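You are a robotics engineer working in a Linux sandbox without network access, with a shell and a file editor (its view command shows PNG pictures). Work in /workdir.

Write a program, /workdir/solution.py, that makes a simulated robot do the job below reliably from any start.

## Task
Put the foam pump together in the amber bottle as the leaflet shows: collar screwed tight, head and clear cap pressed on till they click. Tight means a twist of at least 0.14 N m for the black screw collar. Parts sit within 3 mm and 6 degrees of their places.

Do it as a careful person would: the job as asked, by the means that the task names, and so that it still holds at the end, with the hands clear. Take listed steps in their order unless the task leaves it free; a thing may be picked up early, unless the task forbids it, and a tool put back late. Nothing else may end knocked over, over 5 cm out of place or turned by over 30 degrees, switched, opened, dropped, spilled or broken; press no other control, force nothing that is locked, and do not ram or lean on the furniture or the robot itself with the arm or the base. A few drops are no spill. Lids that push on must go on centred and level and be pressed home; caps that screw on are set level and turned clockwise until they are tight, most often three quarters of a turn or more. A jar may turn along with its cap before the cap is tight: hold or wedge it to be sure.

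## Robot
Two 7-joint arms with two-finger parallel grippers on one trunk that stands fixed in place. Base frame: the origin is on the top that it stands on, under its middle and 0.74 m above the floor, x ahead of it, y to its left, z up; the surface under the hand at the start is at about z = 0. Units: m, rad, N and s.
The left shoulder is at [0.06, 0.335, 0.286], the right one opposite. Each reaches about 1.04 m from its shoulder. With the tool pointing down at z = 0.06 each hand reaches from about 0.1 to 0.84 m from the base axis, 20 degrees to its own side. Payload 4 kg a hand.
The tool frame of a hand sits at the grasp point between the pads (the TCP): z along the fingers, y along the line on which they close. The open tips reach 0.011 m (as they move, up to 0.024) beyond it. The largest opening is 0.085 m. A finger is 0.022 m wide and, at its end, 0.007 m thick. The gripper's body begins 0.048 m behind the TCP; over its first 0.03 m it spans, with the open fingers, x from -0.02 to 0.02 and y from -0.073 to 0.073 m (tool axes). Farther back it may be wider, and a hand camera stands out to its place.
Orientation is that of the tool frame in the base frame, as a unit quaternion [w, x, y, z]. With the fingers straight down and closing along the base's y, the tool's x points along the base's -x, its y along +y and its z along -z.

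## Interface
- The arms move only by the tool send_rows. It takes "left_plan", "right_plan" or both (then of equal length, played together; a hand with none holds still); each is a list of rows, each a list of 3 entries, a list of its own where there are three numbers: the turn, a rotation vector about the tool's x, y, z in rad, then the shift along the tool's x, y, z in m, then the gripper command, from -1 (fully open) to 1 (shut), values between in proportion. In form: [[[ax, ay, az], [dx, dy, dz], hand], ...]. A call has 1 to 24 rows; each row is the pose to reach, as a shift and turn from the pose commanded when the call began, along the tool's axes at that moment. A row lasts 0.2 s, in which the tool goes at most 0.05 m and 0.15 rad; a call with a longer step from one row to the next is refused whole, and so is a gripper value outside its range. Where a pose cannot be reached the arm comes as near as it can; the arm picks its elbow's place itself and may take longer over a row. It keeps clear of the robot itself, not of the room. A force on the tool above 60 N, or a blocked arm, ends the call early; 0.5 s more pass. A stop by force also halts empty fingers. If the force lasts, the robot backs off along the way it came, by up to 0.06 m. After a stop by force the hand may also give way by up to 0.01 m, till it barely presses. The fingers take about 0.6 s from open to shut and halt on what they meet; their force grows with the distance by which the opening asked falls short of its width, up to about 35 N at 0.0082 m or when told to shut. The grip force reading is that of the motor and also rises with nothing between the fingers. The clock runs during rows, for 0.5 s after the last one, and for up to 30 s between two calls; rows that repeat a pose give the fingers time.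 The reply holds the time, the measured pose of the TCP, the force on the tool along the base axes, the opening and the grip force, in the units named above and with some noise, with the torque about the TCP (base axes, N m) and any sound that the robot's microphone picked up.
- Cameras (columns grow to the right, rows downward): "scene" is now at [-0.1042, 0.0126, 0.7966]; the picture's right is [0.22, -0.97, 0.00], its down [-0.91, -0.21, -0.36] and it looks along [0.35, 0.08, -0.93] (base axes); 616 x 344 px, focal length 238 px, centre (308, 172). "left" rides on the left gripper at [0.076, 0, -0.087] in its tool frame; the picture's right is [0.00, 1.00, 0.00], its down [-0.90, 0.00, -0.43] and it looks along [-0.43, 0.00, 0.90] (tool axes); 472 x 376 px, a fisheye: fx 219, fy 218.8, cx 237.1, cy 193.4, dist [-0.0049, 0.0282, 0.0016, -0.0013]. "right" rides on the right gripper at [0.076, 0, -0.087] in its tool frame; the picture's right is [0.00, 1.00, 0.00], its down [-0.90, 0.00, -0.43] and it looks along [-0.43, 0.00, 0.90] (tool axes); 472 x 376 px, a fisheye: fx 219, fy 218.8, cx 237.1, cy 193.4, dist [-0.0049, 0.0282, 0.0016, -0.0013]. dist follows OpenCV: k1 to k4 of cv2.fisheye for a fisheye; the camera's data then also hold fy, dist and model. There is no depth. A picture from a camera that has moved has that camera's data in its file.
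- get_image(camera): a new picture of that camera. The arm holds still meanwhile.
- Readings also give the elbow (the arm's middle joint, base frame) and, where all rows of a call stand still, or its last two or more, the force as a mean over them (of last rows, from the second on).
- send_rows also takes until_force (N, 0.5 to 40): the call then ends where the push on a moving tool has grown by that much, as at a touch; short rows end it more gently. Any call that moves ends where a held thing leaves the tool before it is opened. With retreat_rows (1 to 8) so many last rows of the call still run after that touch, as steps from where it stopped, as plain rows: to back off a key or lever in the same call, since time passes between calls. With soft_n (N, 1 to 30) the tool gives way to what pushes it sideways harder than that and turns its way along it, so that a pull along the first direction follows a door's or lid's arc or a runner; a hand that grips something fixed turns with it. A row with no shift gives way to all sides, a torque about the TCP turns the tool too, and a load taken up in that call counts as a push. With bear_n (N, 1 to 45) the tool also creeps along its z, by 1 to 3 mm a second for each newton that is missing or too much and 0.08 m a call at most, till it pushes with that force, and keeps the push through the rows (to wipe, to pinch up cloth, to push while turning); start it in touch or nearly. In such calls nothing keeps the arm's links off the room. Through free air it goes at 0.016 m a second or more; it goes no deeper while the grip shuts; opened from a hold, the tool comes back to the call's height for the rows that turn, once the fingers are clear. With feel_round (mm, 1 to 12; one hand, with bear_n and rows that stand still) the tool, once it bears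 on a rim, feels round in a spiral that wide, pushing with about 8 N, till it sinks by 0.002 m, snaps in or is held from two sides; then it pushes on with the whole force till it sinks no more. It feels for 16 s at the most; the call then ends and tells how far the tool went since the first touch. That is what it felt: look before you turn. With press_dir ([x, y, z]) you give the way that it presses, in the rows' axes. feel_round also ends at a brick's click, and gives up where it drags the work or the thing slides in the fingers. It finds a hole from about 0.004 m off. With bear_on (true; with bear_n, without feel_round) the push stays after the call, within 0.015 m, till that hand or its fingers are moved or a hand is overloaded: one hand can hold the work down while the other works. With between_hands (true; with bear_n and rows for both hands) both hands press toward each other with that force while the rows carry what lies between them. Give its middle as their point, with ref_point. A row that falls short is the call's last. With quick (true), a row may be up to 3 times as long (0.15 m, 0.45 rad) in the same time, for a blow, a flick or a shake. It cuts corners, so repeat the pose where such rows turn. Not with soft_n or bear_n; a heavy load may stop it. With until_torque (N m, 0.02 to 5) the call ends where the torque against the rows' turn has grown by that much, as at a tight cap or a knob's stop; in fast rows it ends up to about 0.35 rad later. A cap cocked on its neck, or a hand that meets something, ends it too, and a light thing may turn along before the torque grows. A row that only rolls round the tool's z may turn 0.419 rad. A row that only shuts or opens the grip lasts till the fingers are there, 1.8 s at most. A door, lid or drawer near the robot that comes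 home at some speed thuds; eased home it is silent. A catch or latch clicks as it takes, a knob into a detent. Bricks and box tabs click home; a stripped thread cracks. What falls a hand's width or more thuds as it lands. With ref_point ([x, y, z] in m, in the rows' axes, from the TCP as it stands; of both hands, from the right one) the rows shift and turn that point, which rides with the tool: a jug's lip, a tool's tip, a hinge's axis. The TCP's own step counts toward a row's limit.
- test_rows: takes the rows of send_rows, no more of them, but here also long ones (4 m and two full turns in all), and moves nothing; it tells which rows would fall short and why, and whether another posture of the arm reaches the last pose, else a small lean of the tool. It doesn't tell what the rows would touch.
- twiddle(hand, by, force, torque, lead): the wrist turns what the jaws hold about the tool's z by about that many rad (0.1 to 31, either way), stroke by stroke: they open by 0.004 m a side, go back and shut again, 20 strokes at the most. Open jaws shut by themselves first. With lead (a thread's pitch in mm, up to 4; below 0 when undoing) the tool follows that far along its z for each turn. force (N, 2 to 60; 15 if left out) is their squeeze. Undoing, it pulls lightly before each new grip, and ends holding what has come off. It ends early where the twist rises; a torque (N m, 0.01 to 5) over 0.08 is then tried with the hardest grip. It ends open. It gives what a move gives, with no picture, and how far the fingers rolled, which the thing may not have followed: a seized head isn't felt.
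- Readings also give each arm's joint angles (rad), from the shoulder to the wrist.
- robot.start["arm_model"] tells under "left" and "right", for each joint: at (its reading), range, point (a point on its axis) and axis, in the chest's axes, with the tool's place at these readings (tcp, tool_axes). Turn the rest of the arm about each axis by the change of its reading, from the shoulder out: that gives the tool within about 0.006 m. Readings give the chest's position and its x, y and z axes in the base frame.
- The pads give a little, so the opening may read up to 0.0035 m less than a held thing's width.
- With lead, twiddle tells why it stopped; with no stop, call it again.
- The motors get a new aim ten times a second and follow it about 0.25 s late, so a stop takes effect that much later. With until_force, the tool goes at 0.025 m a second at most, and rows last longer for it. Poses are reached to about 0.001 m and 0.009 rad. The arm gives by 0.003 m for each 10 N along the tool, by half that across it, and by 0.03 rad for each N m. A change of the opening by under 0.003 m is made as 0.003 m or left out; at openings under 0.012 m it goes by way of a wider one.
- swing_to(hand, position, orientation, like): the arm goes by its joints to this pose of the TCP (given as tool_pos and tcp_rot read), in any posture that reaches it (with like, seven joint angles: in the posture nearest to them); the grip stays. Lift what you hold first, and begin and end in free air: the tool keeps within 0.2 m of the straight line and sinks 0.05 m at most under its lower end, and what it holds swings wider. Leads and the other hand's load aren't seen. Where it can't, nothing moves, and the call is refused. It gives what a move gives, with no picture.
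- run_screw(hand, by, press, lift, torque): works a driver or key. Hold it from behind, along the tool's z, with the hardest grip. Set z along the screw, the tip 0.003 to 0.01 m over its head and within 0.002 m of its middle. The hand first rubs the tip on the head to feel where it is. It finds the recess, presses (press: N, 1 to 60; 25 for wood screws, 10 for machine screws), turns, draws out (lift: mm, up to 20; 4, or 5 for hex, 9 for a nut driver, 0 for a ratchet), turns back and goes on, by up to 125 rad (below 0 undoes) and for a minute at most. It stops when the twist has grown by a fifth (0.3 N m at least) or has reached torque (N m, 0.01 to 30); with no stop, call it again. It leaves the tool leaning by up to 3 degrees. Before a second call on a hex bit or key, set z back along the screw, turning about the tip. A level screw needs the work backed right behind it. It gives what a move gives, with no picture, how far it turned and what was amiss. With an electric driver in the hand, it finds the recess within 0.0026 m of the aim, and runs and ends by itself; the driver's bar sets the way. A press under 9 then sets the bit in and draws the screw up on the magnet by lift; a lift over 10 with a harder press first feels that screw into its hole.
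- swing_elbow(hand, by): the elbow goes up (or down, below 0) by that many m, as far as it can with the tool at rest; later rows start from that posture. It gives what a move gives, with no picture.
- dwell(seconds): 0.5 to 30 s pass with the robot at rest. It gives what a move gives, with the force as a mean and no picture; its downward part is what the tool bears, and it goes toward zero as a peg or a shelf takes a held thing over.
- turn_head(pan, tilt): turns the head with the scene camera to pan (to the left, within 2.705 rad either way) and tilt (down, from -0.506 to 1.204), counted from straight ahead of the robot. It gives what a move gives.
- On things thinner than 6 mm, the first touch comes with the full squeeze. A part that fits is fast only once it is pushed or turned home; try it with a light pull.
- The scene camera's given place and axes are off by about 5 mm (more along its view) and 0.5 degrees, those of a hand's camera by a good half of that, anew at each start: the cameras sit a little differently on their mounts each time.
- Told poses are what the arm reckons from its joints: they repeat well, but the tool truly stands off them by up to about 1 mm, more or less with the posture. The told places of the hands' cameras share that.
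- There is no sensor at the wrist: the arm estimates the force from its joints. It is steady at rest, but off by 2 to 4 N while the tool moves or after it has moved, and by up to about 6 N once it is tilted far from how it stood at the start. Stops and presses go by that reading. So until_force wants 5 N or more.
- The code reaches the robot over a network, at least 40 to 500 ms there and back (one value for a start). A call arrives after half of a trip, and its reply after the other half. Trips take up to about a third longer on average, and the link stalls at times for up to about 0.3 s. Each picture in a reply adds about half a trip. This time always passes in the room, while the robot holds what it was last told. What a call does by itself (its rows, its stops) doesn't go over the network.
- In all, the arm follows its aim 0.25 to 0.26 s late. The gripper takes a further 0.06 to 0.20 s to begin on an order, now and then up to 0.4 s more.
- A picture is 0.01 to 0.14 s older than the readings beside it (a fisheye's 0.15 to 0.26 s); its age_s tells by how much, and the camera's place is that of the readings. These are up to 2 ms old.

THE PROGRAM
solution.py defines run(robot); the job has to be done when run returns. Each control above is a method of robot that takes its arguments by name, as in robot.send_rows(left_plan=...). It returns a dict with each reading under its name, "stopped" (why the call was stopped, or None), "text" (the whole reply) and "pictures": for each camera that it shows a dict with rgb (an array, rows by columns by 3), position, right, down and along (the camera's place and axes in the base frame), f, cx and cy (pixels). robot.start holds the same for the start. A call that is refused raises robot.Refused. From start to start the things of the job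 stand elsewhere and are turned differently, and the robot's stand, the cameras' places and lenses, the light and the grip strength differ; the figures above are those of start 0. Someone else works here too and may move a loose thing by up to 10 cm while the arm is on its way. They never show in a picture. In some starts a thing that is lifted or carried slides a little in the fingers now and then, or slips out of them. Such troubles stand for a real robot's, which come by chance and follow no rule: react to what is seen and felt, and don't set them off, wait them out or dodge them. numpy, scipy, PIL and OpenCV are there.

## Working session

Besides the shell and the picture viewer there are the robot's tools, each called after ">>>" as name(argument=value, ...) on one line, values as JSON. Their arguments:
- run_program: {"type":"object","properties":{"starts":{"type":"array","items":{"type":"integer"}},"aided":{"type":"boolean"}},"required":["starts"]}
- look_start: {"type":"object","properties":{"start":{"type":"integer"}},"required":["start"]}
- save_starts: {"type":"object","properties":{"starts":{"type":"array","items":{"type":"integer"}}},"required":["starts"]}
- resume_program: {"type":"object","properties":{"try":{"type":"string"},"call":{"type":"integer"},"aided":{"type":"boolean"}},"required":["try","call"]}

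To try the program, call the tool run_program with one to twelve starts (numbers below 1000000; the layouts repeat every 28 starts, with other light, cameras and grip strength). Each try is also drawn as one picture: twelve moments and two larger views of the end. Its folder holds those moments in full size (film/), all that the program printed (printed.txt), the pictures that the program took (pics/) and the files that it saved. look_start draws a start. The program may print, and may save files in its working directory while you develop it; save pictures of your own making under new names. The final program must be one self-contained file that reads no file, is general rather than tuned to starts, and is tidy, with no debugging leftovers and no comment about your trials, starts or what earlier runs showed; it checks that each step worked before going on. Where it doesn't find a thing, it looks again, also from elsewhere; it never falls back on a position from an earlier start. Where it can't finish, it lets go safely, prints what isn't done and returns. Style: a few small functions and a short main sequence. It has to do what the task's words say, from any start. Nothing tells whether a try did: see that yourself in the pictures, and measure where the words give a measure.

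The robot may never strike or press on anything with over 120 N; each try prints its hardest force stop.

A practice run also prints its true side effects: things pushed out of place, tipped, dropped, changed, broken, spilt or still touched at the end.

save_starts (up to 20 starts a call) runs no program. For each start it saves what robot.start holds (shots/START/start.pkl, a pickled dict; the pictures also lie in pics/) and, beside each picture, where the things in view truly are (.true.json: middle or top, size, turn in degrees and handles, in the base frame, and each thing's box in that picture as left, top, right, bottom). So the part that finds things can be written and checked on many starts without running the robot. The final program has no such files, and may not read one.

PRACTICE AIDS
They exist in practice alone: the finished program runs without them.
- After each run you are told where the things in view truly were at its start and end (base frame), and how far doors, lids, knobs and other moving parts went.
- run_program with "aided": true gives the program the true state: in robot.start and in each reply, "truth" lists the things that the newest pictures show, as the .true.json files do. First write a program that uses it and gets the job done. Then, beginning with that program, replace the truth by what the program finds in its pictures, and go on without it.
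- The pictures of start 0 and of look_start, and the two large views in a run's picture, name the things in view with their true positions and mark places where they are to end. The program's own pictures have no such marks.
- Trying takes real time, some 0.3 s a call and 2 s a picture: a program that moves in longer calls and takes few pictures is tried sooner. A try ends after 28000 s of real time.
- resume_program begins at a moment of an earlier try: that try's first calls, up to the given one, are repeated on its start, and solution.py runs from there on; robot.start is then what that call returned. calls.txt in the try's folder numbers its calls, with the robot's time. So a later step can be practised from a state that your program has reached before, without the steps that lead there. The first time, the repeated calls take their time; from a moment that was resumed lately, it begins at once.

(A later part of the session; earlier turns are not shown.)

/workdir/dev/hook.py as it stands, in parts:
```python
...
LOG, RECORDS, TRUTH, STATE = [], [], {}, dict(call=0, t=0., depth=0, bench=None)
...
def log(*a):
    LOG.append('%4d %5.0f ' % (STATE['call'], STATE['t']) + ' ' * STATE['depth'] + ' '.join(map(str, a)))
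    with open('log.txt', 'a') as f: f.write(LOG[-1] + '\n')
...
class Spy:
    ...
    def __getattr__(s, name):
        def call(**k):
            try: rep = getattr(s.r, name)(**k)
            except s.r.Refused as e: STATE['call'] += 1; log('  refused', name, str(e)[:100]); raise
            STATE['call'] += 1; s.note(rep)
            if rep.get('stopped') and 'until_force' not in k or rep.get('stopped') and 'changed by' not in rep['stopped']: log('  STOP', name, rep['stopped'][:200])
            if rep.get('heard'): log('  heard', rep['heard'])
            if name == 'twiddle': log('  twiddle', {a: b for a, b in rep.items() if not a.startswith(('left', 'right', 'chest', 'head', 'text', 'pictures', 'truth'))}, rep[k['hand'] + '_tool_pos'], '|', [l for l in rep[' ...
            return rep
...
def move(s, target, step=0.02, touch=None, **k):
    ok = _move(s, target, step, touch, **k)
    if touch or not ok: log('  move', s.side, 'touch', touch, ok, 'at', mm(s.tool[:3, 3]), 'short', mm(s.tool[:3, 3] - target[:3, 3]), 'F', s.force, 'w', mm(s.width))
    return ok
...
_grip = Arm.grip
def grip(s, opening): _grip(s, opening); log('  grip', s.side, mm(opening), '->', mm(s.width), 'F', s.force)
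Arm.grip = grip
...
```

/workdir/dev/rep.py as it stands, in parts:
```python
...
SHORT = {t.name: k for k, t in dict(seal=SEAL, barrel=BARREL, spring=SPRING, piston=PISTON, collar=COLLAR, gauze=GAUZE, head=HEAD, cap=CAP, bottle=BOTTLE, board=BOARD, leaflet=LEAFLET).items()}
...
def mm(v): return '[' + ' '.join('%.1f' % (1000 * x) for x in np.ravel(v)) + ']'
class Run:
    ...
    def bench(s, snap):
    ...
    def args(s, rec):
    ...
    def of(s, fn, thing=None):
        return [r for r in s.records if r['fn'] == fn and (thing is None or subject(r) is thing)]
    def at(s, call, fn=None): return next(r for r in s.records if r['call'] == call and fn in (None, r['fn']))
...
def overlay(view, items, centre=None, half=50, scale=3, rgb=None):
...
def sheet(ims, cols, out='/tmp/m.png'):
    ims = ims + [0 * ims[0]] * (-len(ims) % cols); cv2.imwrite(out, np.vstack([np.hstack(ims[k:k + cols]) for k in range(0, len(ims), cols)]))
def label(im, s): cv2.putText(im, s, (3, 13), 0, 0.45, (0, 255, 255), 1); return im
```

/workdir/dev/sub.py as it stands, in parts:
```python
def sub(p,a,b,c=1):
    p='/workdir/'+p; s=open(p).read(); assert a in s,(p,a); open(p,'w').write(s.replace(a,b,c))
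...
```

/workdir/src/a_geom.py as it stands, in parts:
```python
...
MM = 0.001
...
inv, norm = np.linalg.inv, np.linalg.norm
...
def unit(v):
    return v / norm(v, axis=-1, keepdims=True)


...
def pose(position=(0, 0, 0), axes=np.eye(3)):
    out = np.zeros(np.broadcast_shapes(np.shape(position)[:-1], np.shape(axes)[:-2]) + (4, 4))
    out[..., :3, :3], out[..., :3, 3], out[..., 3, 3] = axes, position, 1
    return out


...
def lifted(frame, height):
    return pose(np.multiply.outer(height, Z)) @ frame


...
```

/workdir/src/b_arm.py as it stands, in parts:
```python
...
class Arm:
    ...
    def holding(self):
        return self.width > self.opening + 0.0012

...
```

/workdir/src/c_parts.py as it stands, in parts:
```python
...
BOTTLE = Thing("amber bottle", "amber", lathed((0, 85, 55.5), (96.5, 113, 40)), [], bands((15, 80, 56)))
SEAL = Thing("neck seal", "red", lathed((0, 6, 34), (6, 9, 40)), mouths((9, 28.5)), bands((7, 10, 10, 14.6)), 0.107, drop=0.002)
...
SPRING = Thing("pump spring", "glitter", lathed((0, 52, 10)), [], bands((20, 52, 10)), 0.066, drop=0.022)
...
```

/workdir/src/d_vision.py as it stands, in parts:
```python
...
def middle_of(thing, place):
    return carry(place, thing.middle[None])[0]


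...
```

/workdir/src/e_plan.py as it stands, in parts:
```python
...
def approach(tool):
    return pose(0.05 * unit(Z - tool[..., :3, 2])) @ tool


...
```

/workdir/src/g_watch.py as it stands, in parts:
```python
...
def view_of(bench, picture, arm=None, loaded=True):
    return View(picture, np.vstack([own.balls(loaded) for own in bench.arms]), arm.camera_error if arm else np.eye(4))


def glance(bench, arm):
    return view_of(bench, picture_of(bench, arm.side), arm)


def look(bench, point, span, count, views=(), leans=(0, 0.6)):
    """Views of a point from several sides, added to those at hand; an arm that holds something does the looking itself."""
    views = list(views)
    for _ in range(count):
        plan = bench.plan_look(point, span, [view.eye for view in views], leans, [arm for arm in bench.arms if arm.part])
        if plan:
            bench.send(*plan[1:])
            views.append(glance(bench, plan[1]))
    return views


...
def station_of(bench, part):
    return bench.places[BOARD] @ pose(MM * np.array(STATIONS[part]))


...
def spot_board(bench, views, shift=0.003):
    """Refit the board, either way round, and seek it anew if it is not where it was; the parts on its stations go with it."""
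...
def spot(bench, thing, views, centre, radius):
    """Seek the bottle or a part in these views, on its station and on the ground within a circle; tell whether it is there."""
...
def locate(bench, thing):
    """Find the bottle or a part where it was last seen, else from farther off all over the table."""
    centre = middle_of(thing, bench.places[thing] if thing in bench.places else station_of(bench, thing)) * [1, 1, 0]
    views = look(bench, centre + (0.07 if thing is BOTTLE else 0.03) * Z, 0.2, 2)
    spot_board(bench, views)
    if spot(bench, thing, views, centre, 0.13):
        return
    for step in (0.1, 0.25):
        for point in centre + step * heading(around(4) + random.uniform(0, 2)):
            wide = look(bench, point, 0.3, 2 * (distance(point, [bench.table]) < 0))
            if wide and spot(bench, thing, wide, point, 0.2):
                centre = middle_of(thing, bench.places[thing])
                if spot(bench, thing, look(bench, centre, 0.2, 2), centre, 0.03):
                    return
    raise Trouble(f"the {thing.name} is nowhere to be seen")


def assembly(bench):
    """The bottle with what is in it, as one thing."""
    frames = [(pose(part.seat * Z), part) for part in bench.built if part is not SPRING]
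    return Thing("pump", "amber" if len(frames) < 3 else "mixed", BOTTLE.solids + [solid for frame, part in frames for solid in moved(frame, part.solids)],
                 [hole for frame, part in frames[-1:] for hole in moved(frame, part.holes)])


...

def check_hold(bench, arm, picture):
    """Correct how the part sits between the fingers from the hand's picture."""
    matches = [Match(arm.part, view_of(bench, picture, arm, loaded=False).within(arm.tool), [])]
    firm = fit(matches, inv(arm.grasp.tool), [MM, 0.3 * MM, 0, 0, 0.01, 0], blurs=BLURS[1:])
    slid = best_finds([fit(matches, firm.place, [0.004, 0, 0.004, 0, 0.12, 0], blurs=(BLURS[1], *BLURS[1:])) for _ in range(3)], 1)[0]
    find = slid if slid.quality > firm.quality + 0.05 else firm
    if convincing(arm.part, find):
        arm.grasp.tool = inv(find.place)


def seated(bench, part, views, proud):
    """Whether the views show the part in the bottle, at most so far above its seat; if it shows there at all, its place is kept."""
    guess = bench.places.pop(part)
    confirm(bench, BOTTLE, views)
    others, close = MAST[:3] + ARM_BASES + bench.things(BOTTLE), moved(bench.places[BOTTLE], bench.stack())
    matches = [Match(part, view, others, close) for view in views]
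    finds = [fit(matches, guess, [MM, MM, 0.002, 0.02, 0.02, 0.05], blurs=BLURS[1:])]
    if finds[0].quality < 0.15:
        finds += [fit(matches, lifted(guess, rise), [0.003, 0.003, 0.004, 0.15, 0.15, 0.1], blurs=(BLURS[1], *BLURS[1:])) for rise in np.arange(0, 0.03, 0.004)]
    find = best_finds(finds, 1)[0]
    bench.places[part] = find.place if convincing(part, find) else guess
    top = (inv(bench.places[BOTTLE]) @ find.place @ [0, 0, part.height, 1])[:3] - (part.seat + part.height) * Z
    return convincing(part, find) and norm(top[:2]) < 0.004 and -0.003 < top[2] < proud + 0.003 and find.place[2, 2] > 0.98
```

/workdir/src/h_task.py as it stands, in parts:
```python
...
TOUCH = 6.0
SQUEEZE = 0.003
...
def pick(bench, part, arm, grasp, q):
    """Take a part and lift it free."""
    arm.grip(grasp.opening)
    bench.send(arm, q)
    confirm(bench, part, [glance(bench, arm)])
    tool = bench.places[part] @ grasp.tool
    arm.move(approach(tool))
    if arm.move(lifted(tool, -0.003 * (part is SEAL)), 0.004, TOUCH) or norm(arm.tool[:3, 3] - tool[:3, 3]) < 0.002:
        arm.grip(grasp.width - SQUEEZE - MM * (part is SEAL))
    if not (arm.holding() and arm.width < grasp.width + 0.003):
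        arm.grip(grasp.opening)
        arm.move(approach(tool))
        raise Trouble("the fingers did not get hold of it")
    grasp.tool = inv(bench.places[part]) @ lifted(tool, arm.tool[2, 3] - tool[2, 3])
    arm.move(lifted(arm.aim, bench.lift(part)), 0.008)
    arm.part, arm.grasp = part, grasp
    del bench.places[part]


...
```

```bash
cd /workdir && sed -n '13,200p' runs/047_start24/log.txt | cut -c1-170 | head -70; sed -n '13,200p' runs/047_start19/log.txt | cut -c1-170 | head -75
```

```text
  21    60 add seal 
  21    60  locate seal 
  25    94   spot_board  -> None q0.42/1765 [0.1 -0.1] yaw -90.2 cpu 0.2
  25    94   spot seal -> True q0.50/551 [0.1 0.0 -0.5] tilt 0/0 cpu 2.6
  25    94  pick seal right g2.9 tilt  -0 vert  0 h 17 op 5
  26    99     grip right [20.0] -> [20.0] F [-2.  -1.   2.4]
  28   101   confirm seal -> None q0.53/222 [0.1 0.0 -0.5] tilt 0/0 cpu 0.0
  30   106     move right touch 6.0 False at [116.0 29.4 50.0] short [0.0 0.3 0.3] F [ 0.  -0.6  2.6] w [20.0]
  31   106     grip right [20.0] -> [20.0] F [-0.1 -0.6  2.4]
  32   108   TROUBLE the fingers did not get hold of it
  32   108  recover  
  32   108   locate bottle 
  36   115    spot_board  -> None q0.30/565 [-0.9 0.4] yaw -90.1 cpu 0.1
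  36   115    spot bottle -> True q0.33/1008 [0.2 -0.8 -0.5] tilt 0/0 cpu 0.4
  36   115  locate seal 
  41   131   spot_board  -> None q0.39/1712 [-1.1 -0.4] yaw -90.3 cpu 0.2
  41   131   spot seal -> True q0.45/573 [-0.9 -0.1 -0.5] tilt 0/0 cpu 2.8
  41   131  pick seal right g2.9 tilt  -0 vert  0 h 17 op 5
  42   135     grip right [20.0] -> [20.0] F [ 0.3 -0.4  3.4]
  44   142   confirm seal -> None q0.54/215 [0.6 0.1 -0.5] tilt 0/0 cpu 0.0
  46   147     move right touch 6.0 True at [116.1 29.1 50.0] short [-0.3 -0.1 0.3] F [-2.2  1.2  3.2] w [20.0]
  47   148     grip right [6.0] -> [8.8] F [-1.4 -1.   3.8]
  48   149  put right 
  51   155   check_hold right -> None q0.31/321 [0.7 -0.6 0.3] tilt 1/1 cpu 0.2
  51   155   confirm bottle -> None q0.33/416 [0.4 -0.1 -0.5] tilt 0/0 cpu 0.0
  54   159     move right touch 6.0 True at [213.2 170.7 136.9] short [0.4 -0.4 2.7] F [-0.7 -0.5  7.5] w [8.8]
  54   159   let_go right 
  55   161      TRUTH moved seal [0.199, 0.166, 0.112] -> [0.194, 0.164, 0.113] tilt 2
  55   161      grip right [20.0] -> [20.0] F [ 0.9 -0.7  5.3]
  56   162      TRUTH moved seal [0.194, 0.164, 0.113] -> [0.194, 0.164, 0.154] tilt 3
  56   162  inspect seal 
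  57   166     TRUTH moved seal [0.194, 0.164, 0.154] -> [0.242, 0.123, 0.155] tilt 24
  59   173     TRUTH moved seal [0.242, 0.123, 0.155] -> [0.168, 0.155, 0.174] tilt 25
  60   173    confirm bottle -> None q0.33/969 [-0.1 -0.2 -0.5] tilt 0/0 cpu 0.1
  60   173   seated seal -> False q0.33/969 q0.14/540 [30.5 10.8 -65.6] tilt 8/25 true z [0.168, 0.155, 0.174] cpu 0.6
  61   179     TRUTH moved seal [0.168, 0.155, 0.174] -> [0.151, 0.089, 0.122] tilt 10
  62   183     TRUTH moved seal [0.151, 0.089, 0.122] -> [0.21, 0.142, 0.177] tilt 37
  64   185     TRUTH moved seal [0.21, 0.142, 0.177] -> [0.333, 0.037, 0.068] tilt 25
  65   188     TRUTH moved seal [0.333, 0.037, 0.068] -> [0.253, 0.108, 0.127] tilt 45
  66   188    confirm bottle -> None q0.29/1995 [0.3 0.2 -0.5] tilt 0/0 cpu 0.2
  66   188   seated seal -> True q0.29/1995 q0.11/1277 [-53.9 58.1 -18.4] tilt 1/45 true z [0.253, 0.108, 0.127] cpu 1.5
  66   188 add barrel 
  66   188  locate barrel 
  67   192     TRUTH moved seal [0.253, 0.108, 0.127] -> [0.316, -0.028, 0.051] tilt 12
  68   194     TRUTH moved seal [0.316, -0.028, 0.051] -> [0.261, -0.182, 0.098] tilt 29
  70   197     TRUTH moved seal [0.261, -0.182, 0.098] -> [0.271, -0.237, 0.067] tilt 38
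  71   197   spot_board  -> None q0.42/2253 [0.3 0.6] yaw -90.2 cpu 0.2
  71   197   spot barrel -> True q0.30/1149 [0.5 0.3 -0.0] tilt 0/0 cpu 2.7
  71   197  pick barrel left g1.0 tilt  -0 vert  0 h110 op 9
  72   202     grip left [57.0] -> [57.2] F [ 0.8 -0.9  1.5]
  73   204     TRUTH moved seal [0.271, -0.238, 0.067] -> [0.188, -0.496, 0.103] tilt 41
  74   206     TRUTH moved seal [0.188, -0.496, 0.103] -> [-0.035, -0.569, 0.228] tilt 58
  79   217   confirm barrel -> None q0.36/469 [-0.4 -0.6 -0.0] tilt 0/0 cpu 0.0
  81   221     move left touch 6.0 True at [192.1 -195.5 135.9] short [0.5 0.1 0.3] F [ 1.   0.  -1.3] w [57.2]
  82   222     grip left [36.0] -> [38.8] F [ 1.1  0.1 -1.2]
  83   225  put left 
  85   228   check_hold left -> None q0.25/655 [1.1 -0.4 0.0] tilt 1/0 cpu 0.2
  85   228   confirm bottle -> None q0.26/480 [-0.4 0.6 -0.5] tilt 0/0 cpu 0.0
  88   236     move left touch 6.0 True at [198.1 165.9 136.8] short [0.1 -0.2 -0.0] F [1.3 0.  0.4] w [38.8]
  88   236   let_go left 
  89   237      TRUTH moved barrel [0.198, 0.166, 0.074] -> [0.198, 0.166, 0.066] tilt 0
  89   237      grip left [57.0] -> [56.8] F [ 1.1 -0.1  0.6]
  90   239  inspect barrel 
  94   250    confirm bottle -> None q0.24/1450 [0.2 0.0 -0.5] tilt 0/0 cpu 0.1
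  94   250   seated barrel -> False q0.24/1450 q0.32/430 [-0.9 0.4 -1.5] tilt 1/0 true z [0.198, 0.166, 0.066] cpu 0.2
  98   269    confirm bottle -> None q0.22/2876 [0.1 0.2 -0.5] tilt 0/0 cpu 0.2
  98   269   seated barrel -> False q0.22/2876 q0.32/1106 [0.7 -0.5 -2.0] tilt 1/0 true z [0.198, 0.166, 0.066] cpu 0.4
  98   269  recover  
  98   269   locate bottle 
 102   277    spot_board  -> None q0.32/1468 [0.6 -2.6] yaw -90.0 cpu 0.2
  19    54 add seal 
  19    54  locate seal 
  26   108   spot_board  -> None q0.32/1901 [-1.5 0.6] yaw -90.3 cpu 0.2
  26   108   spot seal -> True q0.35/521 [-1.0 0.8 -0.5] tilt 0/0 cpu 2.7
  26   108  pick seal right g2.9 tilt  -0 vert  0 h 17 op 5
  27   112     grip right [20.0] -> [19.6] F [-1.   0.2 -0.2]
  32   133   confirm seal -> None q0.52/228 [1.4 -0.1 -0.5] tilt 0/0 cpu 0.0
  34   137     move right touch 6.0 True at [117.1 28.7 49.8] short [-0.1 -0.3 0.1] F [-0.7 -0.2  0.7] w [19.6]
  35   139     grip right [6.0] -> [9.2] F [-1.5 -0.2 -0.7]
  36   141  put right 
  39   145   check_hold right -> None q0.27/304 [1.1 0.2 -0.8] tilt 1/2 cpu 0.2
  39   145   confirm bottle -> None q0.37/413 [0.8 0.1 -0.5] tilt 0/0 cpu 0.0
  42   151     move right touch 6.0 True at [211.1 158.4 136.3] short [0.2 0.4 2.3] F [-1.1 -0.6  4.7] w [8.9]
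  42   151   let_go right 
  43   152      grip right [20.0] -> [19.9] F [-1.3  0.6  0.1]
  44   154  inspect seal 
  48   177    confirm bottle -> None q0.37/949 [1.8 0.1 -0.5] tilt 0/0 cpu 0.1
  48   177   seated seal -> True q0.37/949 q0.63/682 [1.7 0.1 -1.1] tilt 1/0 true z [0.197, 0.152, 0.112] cpu 0.2
  48   177 add barrel 
  48   177  locate barrel 
  53   186   spot_board  -> None q0.37/2167 [0.2 0.2] yaw -89.9 cpu 0.2
  53   186   spot barrel -> True q0.23/1061 [1.1 0.3 0.0] tilt 0/0 cpu 2.5
  53   186  pick barrel left g1.0 tilt  -0 vert  0 h110 op 9
  54   190     grip left [57.0] -> [57.1] F [ 1.4 -1.9 -1.5]
  58   201   confirm barrel -> None q0.41/488 [-1.1 0.1 0.0] tilt 0/0 cpu 0.0
  60   206     move left touch 6.0 True at [190.8 -195.1 135.6] short [-0.1 -0.2 -0.0] F [0.4 0.8 0.1] w [57.1]
  61   208     grip left [36.0] -> [37.6] F [0.3 0.7 0.2]
  62   211  put left 
  64   214   check_hold left -> None q0.23/662 [0.5 -0.5 0.2] tilt 1/0 cpu 0.2
  64   214   confirm bottle -> None q0.41/490 [-0.6 -1.3 -0.5] tilt 0/0 cpu 0.0
  67   223     move left touch 6.0 False at [196.3 151.5 138.7] short [0.0 -0.0 2.0] F [-0.3 -0.8  1.8] w [37.6]
  67   223   let_go left 
  68   224      TRUTH moved barrel [0.197, 0.152, 0.075] -> [0.197, 0.151, 0.069] tilt 0
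  68   224      grip left [57.0] -> [57.1] F [-0.1 -0.7  1.2]
  69   226  inspect barrel 
  73   233    confirm bottle -> None q0.21/1431 [0.4 -0.1 -0.5] tilt 0/0 cpu 0.1
  73   233   seated barrel -> True q0.21/1431 q0.33/735 [0.8 0.9 -2.6] tilt 1/0 true z [0.197, 0.151, 0.069] cpu 0.2
  73   233 add spring 
  73   233  locate spring 
  78   242   spot_board  -> None q0.31/2153 [0.2 -0.7] yaw -90.2 cpu 0.2
  78   242   spot spring -> True q0.30/139 [0.9 0.6 0.0] tilt 0/0 cpu 1.0
  78   242  pick spring right g1.0 tilt  -0 vert  0 h 52 op 9
  79   245     grip right [28.0] -> [28.1] F [-1.3  0.5 -1.1]
  84   256   confirm spring -> None q0.34/71 [1.5 1.7 0.0] tilt 0/0 cpu 0.0
  86   261     move right touch 6.0 True at [113.5 -53.0 75.7] short [-0.0 0.3 0.2] F [-0.7  0.7  0.2] w [28.1]
  87   262     grip right [7.0] -> [9.2] F [-0.6  0.6  0. ]
  88   264  put right 
  91   268   check_hold right -> None q0.39/149 [1.5 -5.5 11.1] tilt 7/1 cpu 0.1
  91   268   confirm bottle -> None q0.32/749 [2.6 -0.5 -0.5] tilt 0/0 cpu 0.1
  91   268   TROUBLE it has slid too far in the fingers
  91   268  recover  
  91   268   locate bottle 
  97   281    spot_board  -> None q0.29/1091 [2.2 0.3] yaw -90.2 cpu 0.1
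  97   281    spot bottle -> True q0.18/999 [1.8 -0.6 -0.5] tilt 0/0 cpu 0.4
  97   281  put right 
 101   288   check_hold right -> None q0.39/128 [-2.3 -0.7 11.9] tilt 2/7 cpu 0.1
 101   288   confirm bottle -> None q0.32/753 [1.5 -0.9 -0.5] tilt 0/0 cpu 0.1
 101   288   TROUBLE it has slid too far in the fingers
 101   288  recover  
 101   288   locate bottle 
 107   302    spot_board  -> None q0.39/1253 [1.4 0.4] yaw -90.1 cpu 0.1
 107   302    spot bottle -> True q0.18/1006 [1.4 0.1 -0.5] tilt 0/0 cpu 0.4
 107   302  put right 
 110   307   check_hold right -> None q0.37/125 [0.9 1.8 11.9] tilt 3/9 cpu 0.1
 110   307   confirm bottle -> None q0.31/754 [0.3 -0.1 -0.5] tilt 0/0 cpu 0.1
 110   307   TROUBLE it has slid too far in the fingers
 110   307  recover  
 110   307   locate bottle 
 116   320      refused swing_to it found no way there; nothing moved
 122   334    spot_board  -> None q0.34/1295 [2.2 0.9] yaw -90.0 cpu 0.2
 122   334    spot bottle -> True q0.15/1008 [1.7 -0.1 -0.5] tilt 0/0 cpu 0.4
 122   334  put right 
 125   340   check_hold right -> None q0.35/127 [3.2 -0.8 11.5] tilt 2/11 cpu 0.1
 125   340   confirm bottle -> None q0.35/722 [1.4 -0.2 -0.5] tilt 0/0 cpu 0.1
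 125   340   TROUBLE it has slid too far in the fingers
```

```bash
cd /workdir && cat > dev/t.py <<'EOF'
from rep import *
r=Run('047_start19'); ims=[]
for rec in r.of('check_hold')[:6]:
    b,arm,pic=r.args(rec); t=rec['truth'][arm.part.name]
    v=view_of(b,pic,arm,False); P=arm.tool@inv(arm.grasp.tool)
    ims.append(label(overlay(v,[(arm.part,P)],middle_of(arm.part,P),70,3,pic['rgb']),str(t['tilt'])+mm(inv(arm.tool)[:3]@np.r_[t['centre'],1])))
    if arm.part is SPRING and len(ims) in (3,7): ims.append(overlay(v,[],middle_of(arm.part,P),70,3,np.dstack([v.glitter*255]*3)))
sheet(ims,4)
EOF
cd dev; python3 t.py
```

```text
/workdir/dev/rep.py:54: RuntimeWarning: invalid value encountered in power
  im = (255 * (im / 255.) ** .8).astype(np.uint8)
/workdir/dev/rep.py:54: RuntimeWarning: invalid value encountered in cast
  im = (255 * (im / 255.) ** .8).astype(np.uint8)
```

View /tmp/m.png

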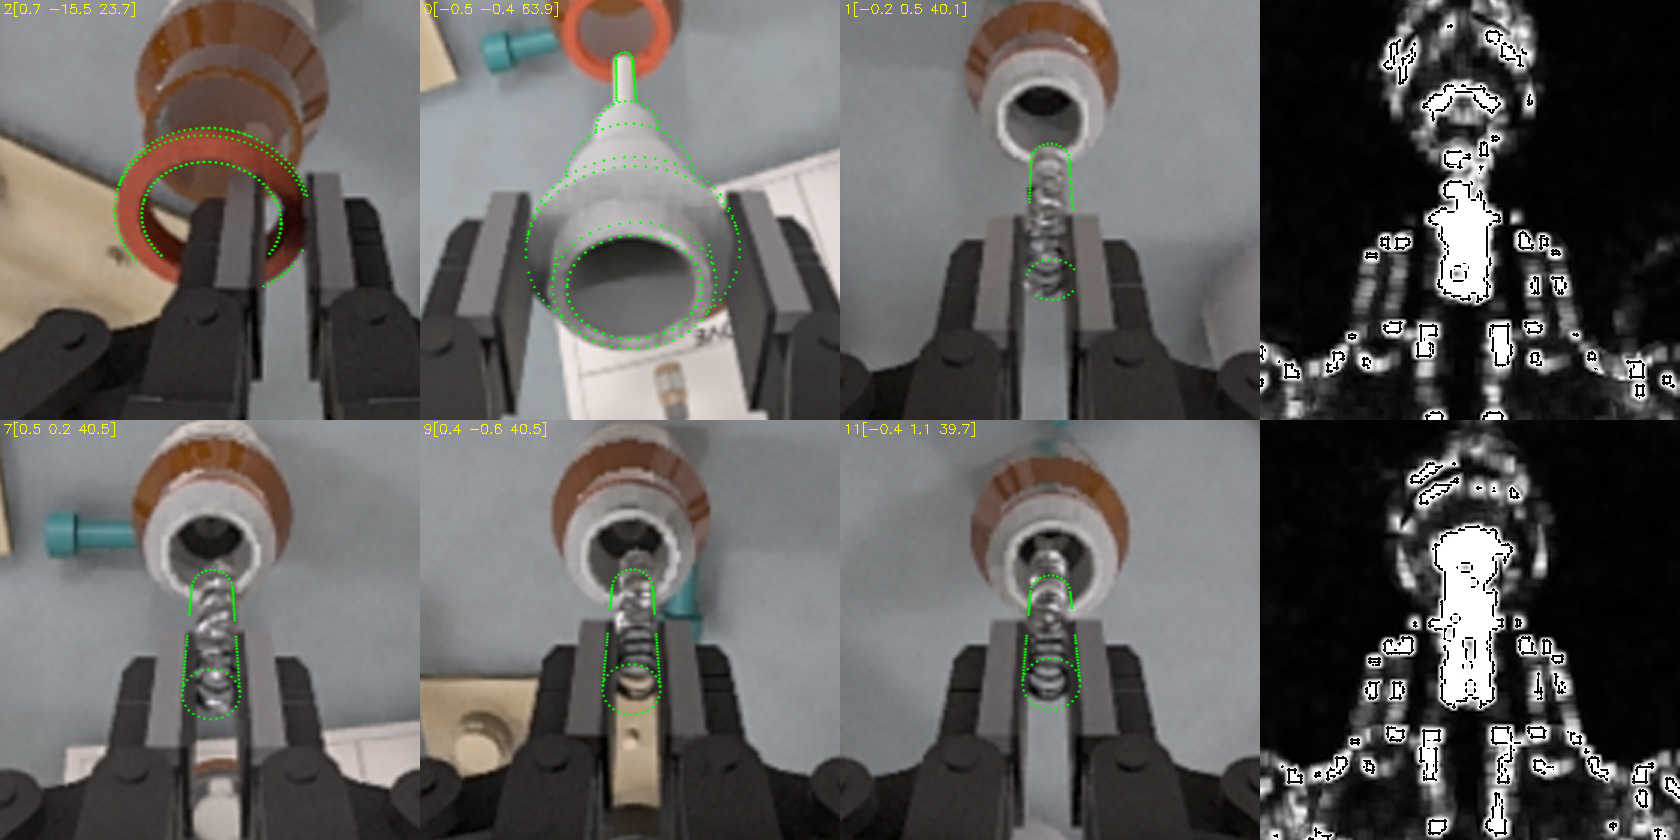

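```bash
cd /workdir
python3 - <<'EOF'
import sys; sys.path.insert(0,'dev')
from sub import *
sub('src/h_task.py','''    if arm.move(lifted(tool, -0.003 * (part is SEAL)), 0.004, TOUCH) or norm(arm.tool[:3, 3] - tool[:3, 3]) < 0.002:
        arm.grip(grasp.width - SQUEEZE - MM * (part is SEAL))''','''    arm.move(lifted(tool, -0.0025 * (part is SEAL)), 0.004, TOUCH)
    if (arm.tool - tool)[:3, 3] @ unit(approach(tool) - tool)[:3, 3] < 0.002:
        arm.grip(grasp.width - (0.0015 if part is SEAL else SQUEEZE))''')
sub('src/h_task.py',"unit(approach(tool) - tool)[:3, 3]","unit((approach(tool) - tool)[:3, 3])")
sub('src/b_arm.py','''        return self.width > self.opening + 0.0012''','''        return self.width > self.opening + 0.0005 and self.reply[self.side + "_grasp_force"] > 2''')
sub('src/h_task.py','''    check_hold(bench, arm, picture)
''','''    if part is not SPRING:
        check_hold(bench, arm, picture)
''')
sub('src/g_watch.py','''            views.append(glance(bench, plan[1]))
    return views''','''            views.append(glance(bench, plan[1]))
    return views''')
sub('src/g_watch.py','''    centre = middle_of(thing, bench.places[thing] if thing in bench.places else station_of(bench, thing)) * [1, 1, 0]
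    views = look(bench, centre + (0.07 if thing is BOTTLE else 0.03) * Z, 0.2, 2)
    spot_board(bench, views)
    if spot(bench, thing, views, centre, 0.13):
        return
''','''    centre = middle_of(thing, bench.places[thing] if thing in bench.places else station_of(bench, thing)) * [1, 1, 0]
    views = look(bench, centre + (0.07 if thing is BOTTLE else 0.03) * Z, 0.2, 2)
    if views:
        spot_board(bench, views)
        if spot(bench, thing, views, centre, 0.13):
            return
''')
sub('src/g_watch.py','-0.003 < top[2] < proud + 0.003','-0.005 < top[2] < proud + 0.003')
sub('dev/hook.py',"'->', mm(s.width), 'F', s.force)","'->', mm(s.width), 'gf', s.reply[s.side + '_grasp_force'], 'F', s.force)")
sub('dev/hook.py',"""            if rep.get('heard')""","""            for a in STATE['bench'].arms if STATE['bench'] and 'left_tool_pos' in rep else []:
                t = a.part and next((t for t in rep.get('truth') or [] if t['name'] == a.part.name), None)
                if t:
                    rot = Rotation.from_quat(np.roll(rep[a.side + '_tcp_rot'], -1)).as_matrix()
                    now = np.r_[(np.array(t['centre']) - rep[a.side + '_tool_pos']) @ rot]
                    if STATE.get('hold') and STATE['hold'][0] is a.grasp and norm(now - STATE['hold'][1]) > .0022:
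                        log('  SLID', SHORT[a.part.name], mm(now - STATE['hold'][1]), 'up in tool', rot[2], 'tilt', t['tilt'], 'w', rep[a.side + '_grip_width'], 'in', name); STATE['hold'] = None
                    if not STATE.get('hold') or STATE['hold'][0] is not a.grasp: STATE['hold'] = (a.grasp, now)
            if rep.get('heard')""")
EOF
dev/build.sh dev/aid.py dev/hook.py
```

```text
(no output)
```

>>> run_program(starts=[24,19], aided=true)

```text
start 24: the program ran to its end; ended at 518 s after 202 calls; force stops 0; side effects: none; picture: runs/048_start24/film.png
truly, at the start (base frame, m): amber bottle middle [0.199, 0.166, 0.057], turned -102.0 degrees; neck seal middle [0.112, 0.015, 0.026], turned -90.0 degrees; pump barrel middle [0.192, -0.195, 0.072], turned -90.0 degrees; pump spring middle [0.112, -0.055, 0.035], turned -90.0 degrees; teal piston middle [0.172, 0.005, 0.035], turned -25.0 degrees; yellow gauze insert middle [0.112, -0.125, 0.031], turned -90.0 degrees; black screw collar middle [0.192, -0.055, 0.028], turned -90.0 degrees; white pump head middle [0.032, -0.241, 0.011], turned -141.0 degrees; clear dust cap middle [0.192, -0.125, 0.036], turned -90.0 degrees; leaflet middle [0.414, 0.129, 0.133], turned -81.0 degrees; pump drying board middle [0.152, -0.09, 0.047], turned -90.0 degrees
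truly, at the end (base frame, m): amber bottle middle [0.199, 0.165, 0.057], turned -102.0 degrees; teal piston middle [0.199, 0.166, 0.134], turned -43.0 degrees; yellow gauze insert middle [0.112, -0.125, 0.031], turned -90.0 degrees; black screw collar middle [0.199, 0.165, 0.126], turned -110.0 degrees; white pump head middle [0.032, -0.241, 0.011], turned -141.0 degrees; clear dust cap middle [0.192, -0.125, 0.036], turned -90.0 degrees; leaflet middle [0.414, 0.129, 0.133], turned -81.0 degrees; pump drying board middle [0.152, -0.09, 0.047], turned -90.0 degrees
solution.py:1574: RuntimeWarning: invalid value encountered in arccos
  return 'g%.1f tilt%4.0f vert%3.0f h%3.0f op%2.0f' % (g.cost, np.degrees(np.arctan2(-g.tool[2, 0], -g.tool[2, 2])), np.degrees(np.arccos(-T[2, 2])), 1000 * (g.tool @ [0, 0, tip_reach(g.width) - .01, 1])[2], 1000 * (g.opening - g.width) / 2)
black screw collar: the amber bottle is no longer where it was
black screw collar: neither hand can get at it
black screw collar: neither hand can get at it
 locate(bench, BOTTLE)
    ~~~~~~^^^^^^^^^^^^^^^
  File "solution.py", line 1564, in wrapper
    try: res = fn(*a, **k); return res
               ~~^^^^^^^^^
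  File "solution.py", line 1164, in locate
    if spot(bench, thing, look(bench, centre, 0.2, 2), centre, 0.03):
       ~~~~^^^^^^^^^^^^^^^^^^^^^^^^^^^^^^^^^^^^^^^^^^^^^^^^^^^^^^^^^
  File "solution.py", line 1564, in wrapper
    try: res = fn(*a, **k); return res
               ~~^^^^^^^^^
  File "solution.py", line 1130, in spot
    find = search(matches, centre, radius, ground, count=3)
  File "solution.py", line 711, in search
    thing, rough = matches[0].thing, []
                   ~~~~~~~^^^
IndexError: list index out of range

calls 202 t 517.8 cpu 111

start 19: the program ran to its end; ended at 624 s after 230 calls; force stops 0; side effects: none; picture: runs/048_start19/film.png
truly, at the start (base frame, m): amber bottle middle [0.197, 0.152, 0.057], turned -123.0 degrees; neck seal middle [0.112, 0.015, 0.026], turned -90.0 degrees; pump barrel middle [0.192, -0.195, 0.072], turned -90.0 degrees; pump spring middle [0.112, -0.055, 0.035], turned -90.0 degrees; teal piston middle [0.22, 0.098, 0.009], turned -4.0 degrees; yellow gauze insert middle [0.112, -0.125, 0.031], turned -90.0 degrees; black screw collar middle [0.192, -0.055, 0.028], turned -90.0 degrees; white pump head middle [0.057, -0.156, 0.011], turned -177.0 degrees; clear dust cap middle [0.192, -0.125, 0.036], turned -90.0 degrees; leaflet middle [0.435, 0.272, 0.133], turned -89.0 degrees
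truly, at the end (base frame, m): amber bottle middle [0.197, 0.154, 0.057], turned -123.0 degrees; teal piston middle [0.197, 0.155, 0.134], turned 36.0 degrees; yellow gauze insert middle [0.113, -0.131, 0.031], turned -89.0 degrees; black screw collar middle [0.197, 0.154, 0.126], turned -106.0 degrees; white pump head middle [0.057, -0.156, 0.011], turned -177.0 degrees; clear dust cap middle [0.193, -0.13, 0.036], turned -89.0 degrees; leaflet middle [0.435, 0.272, 0.133], turned -89.0 degrees
neck seal: the fingers did not get hold of it
neck seal: the fingers did not get hold of it
black screw collar: the amber bottle is no longer where it was
 locate(bench, BOTTLE)
    ~~~~~~^^^^^^^^^^^^^^^
  File "solution.py", line 1564, in wrapper
    try: res = fn(*a, **k); return res
               ~~^^^^^^^^^
  File "solution.py", line 1164, in locate
    if spot(bench, thing, look(bench, centre, 0.2, 2), centre, 0.03):
       ~~~~^^^^^^^^^^^^^^^^^^^^^^^^^^^^^^^^^^^^^^^^^^^^^^^^^^^^^^^^^
  File "solution.py", line 1564, in wrapper
    try: res = fn(*a, **k); return res
               ~~^^^^^^^^^
  File "solution.py", line 1130, in spot
    find = search(matches, centre, radius, ground, count=3)
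  File "solution.py", line 711, in search
    thing, rough = matches[0].thing, []
                   ~~~~~~~^^^
IndexError: list index out of range

calls 230 t 624.0 cpu 106
```

```bash
cd /workdir && cat > dev/show.sh <<'EOF'
#!/bin/bash
# dev/show.sh run from to : compact log
awk -v a=${2:-0} -v b=${3:-9999} '$1>=a && $1<=b' /workdir/runs/$1/log.txt | grep -v "spot_board\| let_go\| locate \| inspect " | sed -E 's/ cpu [0-9.]+//; s/-> None//; s/^ *([0-9]+) +[0-9]+ /\1/; s/ +/ /g; s/F \[[^]]* ([-0-9.]+) ?\]/Fz \1/' | cut -c1-${4:-150}
EOF
chmod +x dev/show.sh; dev/show.sh 048_start24 22 202; echo; dev/show.sh 048_start19 20 80
```

```text
25 spot seal -> True q0.45/562 [-0.5 0.1 -0.5] tilt 0/0
25 pick seal right g2.9 tilt -0 vert 0 h 17 op 5
26 grip right [20.0] -> [20.0] gf 0.0 Fz 3.
29 confirm seal q0.52/218 [0.3 0.2 -0.5] tilt 0/0
31 move right touch 6.0 True at [116.4 29.4 50.1] short [0.3 0.1 -0.1] Fz 3.4 w [20.0]
32 grip right [8.5] -> [9.2] gf 4.4 Fz 2.9
33 put right 
36 check_hold right q0.30/314 [1.1 -1.2 0.1] tilt 2/0
36 confirm bottle q0.32/417 [0.6 -0.2 -0.5] tilt 0/0
39 move right touch 6.0 False at [212.7 172.3 136.5] short [0.0 -0.4 2.3] Fz 4.8 w [9.2]
40 grip right [20.0] -> [20.0] gf 0.0 Fz 4.1
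45 confirm bottle q0.28/995 [0.4 -0.8 -0.5] tilt 0/0
45 seated seal -> True q0.28/995 q0.50/640 [0.9 -0.8 -0.3] tilt 1/0 true z [0.199, 0.166, 0.112]
45add barrel 
49 spot barrel -> True q0.29/1120 [1.1 0.9 0.0] tilt 0/0
49 pick barrel left g1.0 tilt -0 vert 0 h110 op 9
50 grip left [57.0] -> [57.2] gf 0.0 Fz 1.2
56 confirm barrel q0.33/468 [-0.0 -0.3 0.0] tilt 0/0
58 move left touch 6.0 True at [191.4 -195.3 135.7] short [-0.6 0.0 0.1] Fz -0.1 w [57.2]
59 grip left [36.0] -> [38.8] gf 16.6 Fz -0.1
60 put left 
62 check_hold left q0.22/660 [0.8 0.6 -0.6] tilt 1/0
62 confirm bottle q0.42/481 [-0.6 0.9 -0.5] tilt 0/0
65 move left touch 6.0 False at [199.1 165.8 138.2] short [0.4 -0.8 1.3] Fz 0.6 w [38.8]
66 TRUTH moved barrel [0.198, 0.166, 0.075] -> [0.199, 0.167, 0.069] tilt 0
66 grip left [57.0] -> [56.8] gf 0.0 Fz 1.1
74 confirm bottle q0.18/1431 [-0.1 2.1 -0.5] tilt 0/0
74 seated barrel -> True q0.18/1431 q0.33/729 [-0.5 3.3 -3.1] tilt 2/0 true z [0.199, 0.167, 0.069]
74add spring 
80 spot spring -> True q0.35/133 [0.6 -0.6 -0.0] tilt 0/0
80 pick spring left g1.0 tilt -0 vert 0 h 52 op 9
81 grip left [28.0] -> [28.0] gf 0.1 Fz 0.4
83 confirm spring q0.29/74 [0.8 -0.5 -0.0] tilt 0/0
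85 move left touch 6.0 True at [113.0 -55.2 75.3] short [0.2 0.3 -0.2] Fz 0.5 w [28.0]
86 grip left [7.0] -> [9.2] gf 27.9 Fz 0.5
87 put left 
90 confirm bottle q0.28/766 [0.5 1.4 -0.5] tilt 0/0
93 move left touch 6.0 False at [199.9 166.9 152.4] short [0.4 -0.5 1.1] Fz 3.1 w [9.2]
94 TRUTH moved spring [0.199, 0.166, 0.112] -> [0.199, 0.167, 0.092] tilt 1
94 grip left [28.0] -> [28.4] gf 0.1 Fz 2.7
95add piston 
99 spot piston -> True q0.46/489 [-0.1 -0.6 0.0] tilt 0/0
99 pick piston right g0.1 tilt -0 vertnan h 38 op 9
100 grip right [31.5] -> [32.0] gf 0.1 Fz 2.6
107 confirm piston q0.46/262 [0.4 0.8 0.0] tilt 0/0
109 move right touch 6.0 True at [172.2 6.1 61.2] short [-0.2 0.3 -0.3] Fz 3.9 w [32.0]
110 grip right [10.5] -> [14.0] gf 19.9 Fz 4.3
111 put right 
114 check_hold right q0.21/274 [0.2 0.8 -0.1] tilt 0/0
114 confirm bottle q0.26/756 [0.4 2.0 -0.5] tilt 0/0
117 move right touch 6.0 True at [199.3 167.9 159.8] short [-0.2 0.2 1.8] Fz 4.8 w [14.0]
118 grip right [31.5] -> [32.0] gf 0.0 Fz 1.5
125 confirm bottle q0.16/1642 [0.3 -0.1 -0.5] tilt 0/0
125 seated piston -> True q0.16/1642 q0.39/278 [0.9 -0.4 1.0] tilt 1/0 true z [0.199, 0.167, 0.134]
125add collar 
129 spot collar -> True q0.30/1062 [-0.0 1.5 -0.5] tilt 0/0
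129 pick collar right g0.1 tilt -0 vert 0 h 22 op 9
130 grip right [65.0] -> [64.8] gf 0.1 Fz 3.6
133 confirm collar q0.32/683 [0.3 0.0 -0.5] tilt 0/0
135 move right touch 6.0 True at [192.3 -55.6 42.5] short [-0.0 -0.6 0.1] Fz 2.4 w [64.8]
136 grip right [44.0] -> [47.6] gf 21.0 Fz 3.2
137 put right 
140 check_hold right q0.22/861 [0.4 -0.2 -0.7] tilt 1/0
140 confirm bottle q0.20/631 [0.7 -0.4 -0.5] tilt 0/0
143 move right touch 6.0 True at [199.0 166.4 141.1] short [-0.1 -0.0 2.0] Fz 6.2 w [47.6]
144 grip right [65.0] -> [64.8] gf 0.1 Fz 1.8
150 TROUBLE the amber bottle is no longer where it was
150 confirm bottle -> RAISED q0.03/1872 [0.7 0.6 -0.5] tilt 0/0
150 seated collar -> RAISED q0.03/1872 ? true z [0.199, 0.165, 0.126]
150 recover 
155 spot bottle -> True q0.12/1013 [1.3 0.3 -0.5] tilt 0/0
159 spot collar -> False q0.06/476 ?
168 spot collar -> True q0.12/266 [-153.4 -137.1 -100.6] tilt 83/0
172 spot collar -> True q0.17/219 [-156.2 -146.2 -101.1] tilt 112/0
172 recover 
178 spot bottle -> True q0.09/1037 [0.6 -0.4 -0.5] tilt 0/0
188 spot collar -> True q0.22/200 [-162.2 -151.3 -102.5] tilt 92/0
188 recover 
196 spot bottle -> False q0.07/1017 [0.6 -0.4 -0.5] tilt 0/0
202 spot bottle -> True q0.20/721 [-0.7 0.9 -0.5] tilt 0/0
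202 spot bottle -> RAISED [-0.7 0.9 -0.5] tilt 0/0
202Traceback (most recent call last):
202END

26 spot seal -> True q0.36/521 [-1.0 0.8 -0.5] tilt 0/0
26 pick seal right g2.9 tilt -0 vert 0 h 17 op 5
27 grip right [20.0] -> [19.6] gf 0.1 Fz -0.5
32 confirm seal q0.52/229 [1.4 -0.0 -0.5] tilt 0/0
34 move right touch 6.0 True at [116.4 29.1 49.9] short [-0.9 0.0 -0.3] Fz -0.7 w [19.6]
35 grip right [8.5] -> [9.6] gf 0.0 Fz -0.8
36 grip right [20.0] -> [20.4] gf 0.0 Fz -0.5
37 TROUBLE the fingers did not get hold of it
37 recover 
41 spot bottle -> True q0.33/1010 [1.4 -0.7 -0.5] tilt 0/0
46 spot seal -> True q0.56/545 [1.3 -0.2 -0.5] tilt 0/0
46 pick seal right g2.9 tilt -0 vert 0 h 17 op 5
47 grip right [20.0] -> [20.4] gf 0.0 Fz 0.7
49 confirm seal q0.57/249 [0.8 -0.1 -0.5] tilt 0/0
51 move right touch 6.0 True at [117.7 28.3 50.0] short [0.1 0.3 -0.2] Fz -0.2 w [20.4]
52 grip right [8.5] -> [9.2] gf 1.3 Fz -0.1
53 TRUTH moved seal [0.114, 0.014, 0.026] -> [0.112, 0.009, 0.026] tilt 0
53 TRUTH moved barrel [0.192, -0.195, 0.072] -> [0.193, -0.199, 0.072] tilt 0
53 TRUTH moved spring [0.112, -0.055, 0.035] -> [0.112, -0.06, 0.035] tilt 0
53 TRUTH moved gauze [0.112, -0.125, 0.031] -> [0.113, -0.13, 0.031] tilt 0
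53 TRUTH moved collar [0.192, -0.055, 0.027] -> [0.192, -0.059, 0.028] tilt 0
53 TRUTH moved cap [0.192, -0.125, 0.036] -> [0.193, -0.129, 0.036] tilt 0
53 TRUTH moved board [0.152, -0.091, 0.046] -> [0.153, -0.095, 0.047] tilt 0
53 grip right [20.0] -> [19.9] gf 0.1 Fz 0.6
54 TROUBLE the fingers did not get hold of it
54 recover 
59 spot bottle -> True q0.34/1005 [1.3 -0.5 -0.5] tilt 0/0
64 spot seal -> True q0.59/564 [1.6 -0.5 -0.5] tilt 0/0
64 pick seal right g2.9 tilt -0 vert 0 h 17 op 5
65 grip right [20.0] -> [19.9] gf 0.1 Fz -0.4
67 confirm seal q0.57/207 [1.1 -0.6 -0.5] tilt 0/0
69 move right touch 6.0 True at [116.5 22.5 49.9] short [-0.2 -0.1 -0.3] Fz 0.5 w [19.9]
70 grip right [8.5] -> [9.6] gf 4.2 Fz 0.4
71 put right 
74 check_hold right q0.31/301 [1.6 0.2 -0.1] tilt 1/0
74 confirm bottle q0.37/413 [1.5 -0.0 -0.5] tilt 0/0
77 move right touch 6.0 False at [210.3 159.0 136.3] short [-0.4 0.3 2.1] Fz 0.6 w [9.2]
78 grip right [20.0] -> [19.9] gf 0.0 Fz 0.3
```

```bash
cd /workdir && cat > dev/t.py <<'EOF'
from rep import *
r=Run('048_start24'); ims=[]
for call in (45,74,125,150):
    rec=r.at(call,'confirm'); b,th,views=r.args(rec)
    t=rec['truth'][BOTTLE.name]; P=pose(np.array(t['centre'])*[1,1,0]); A=assembly(b)
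    for v in views: ims.append(overlay(v,[(A,P)],P[:3,3]+.09*Z,80,2.5))
sheet(ims,4)
EOF
cd dev; python3 t.py
```

```text
(no output)
```

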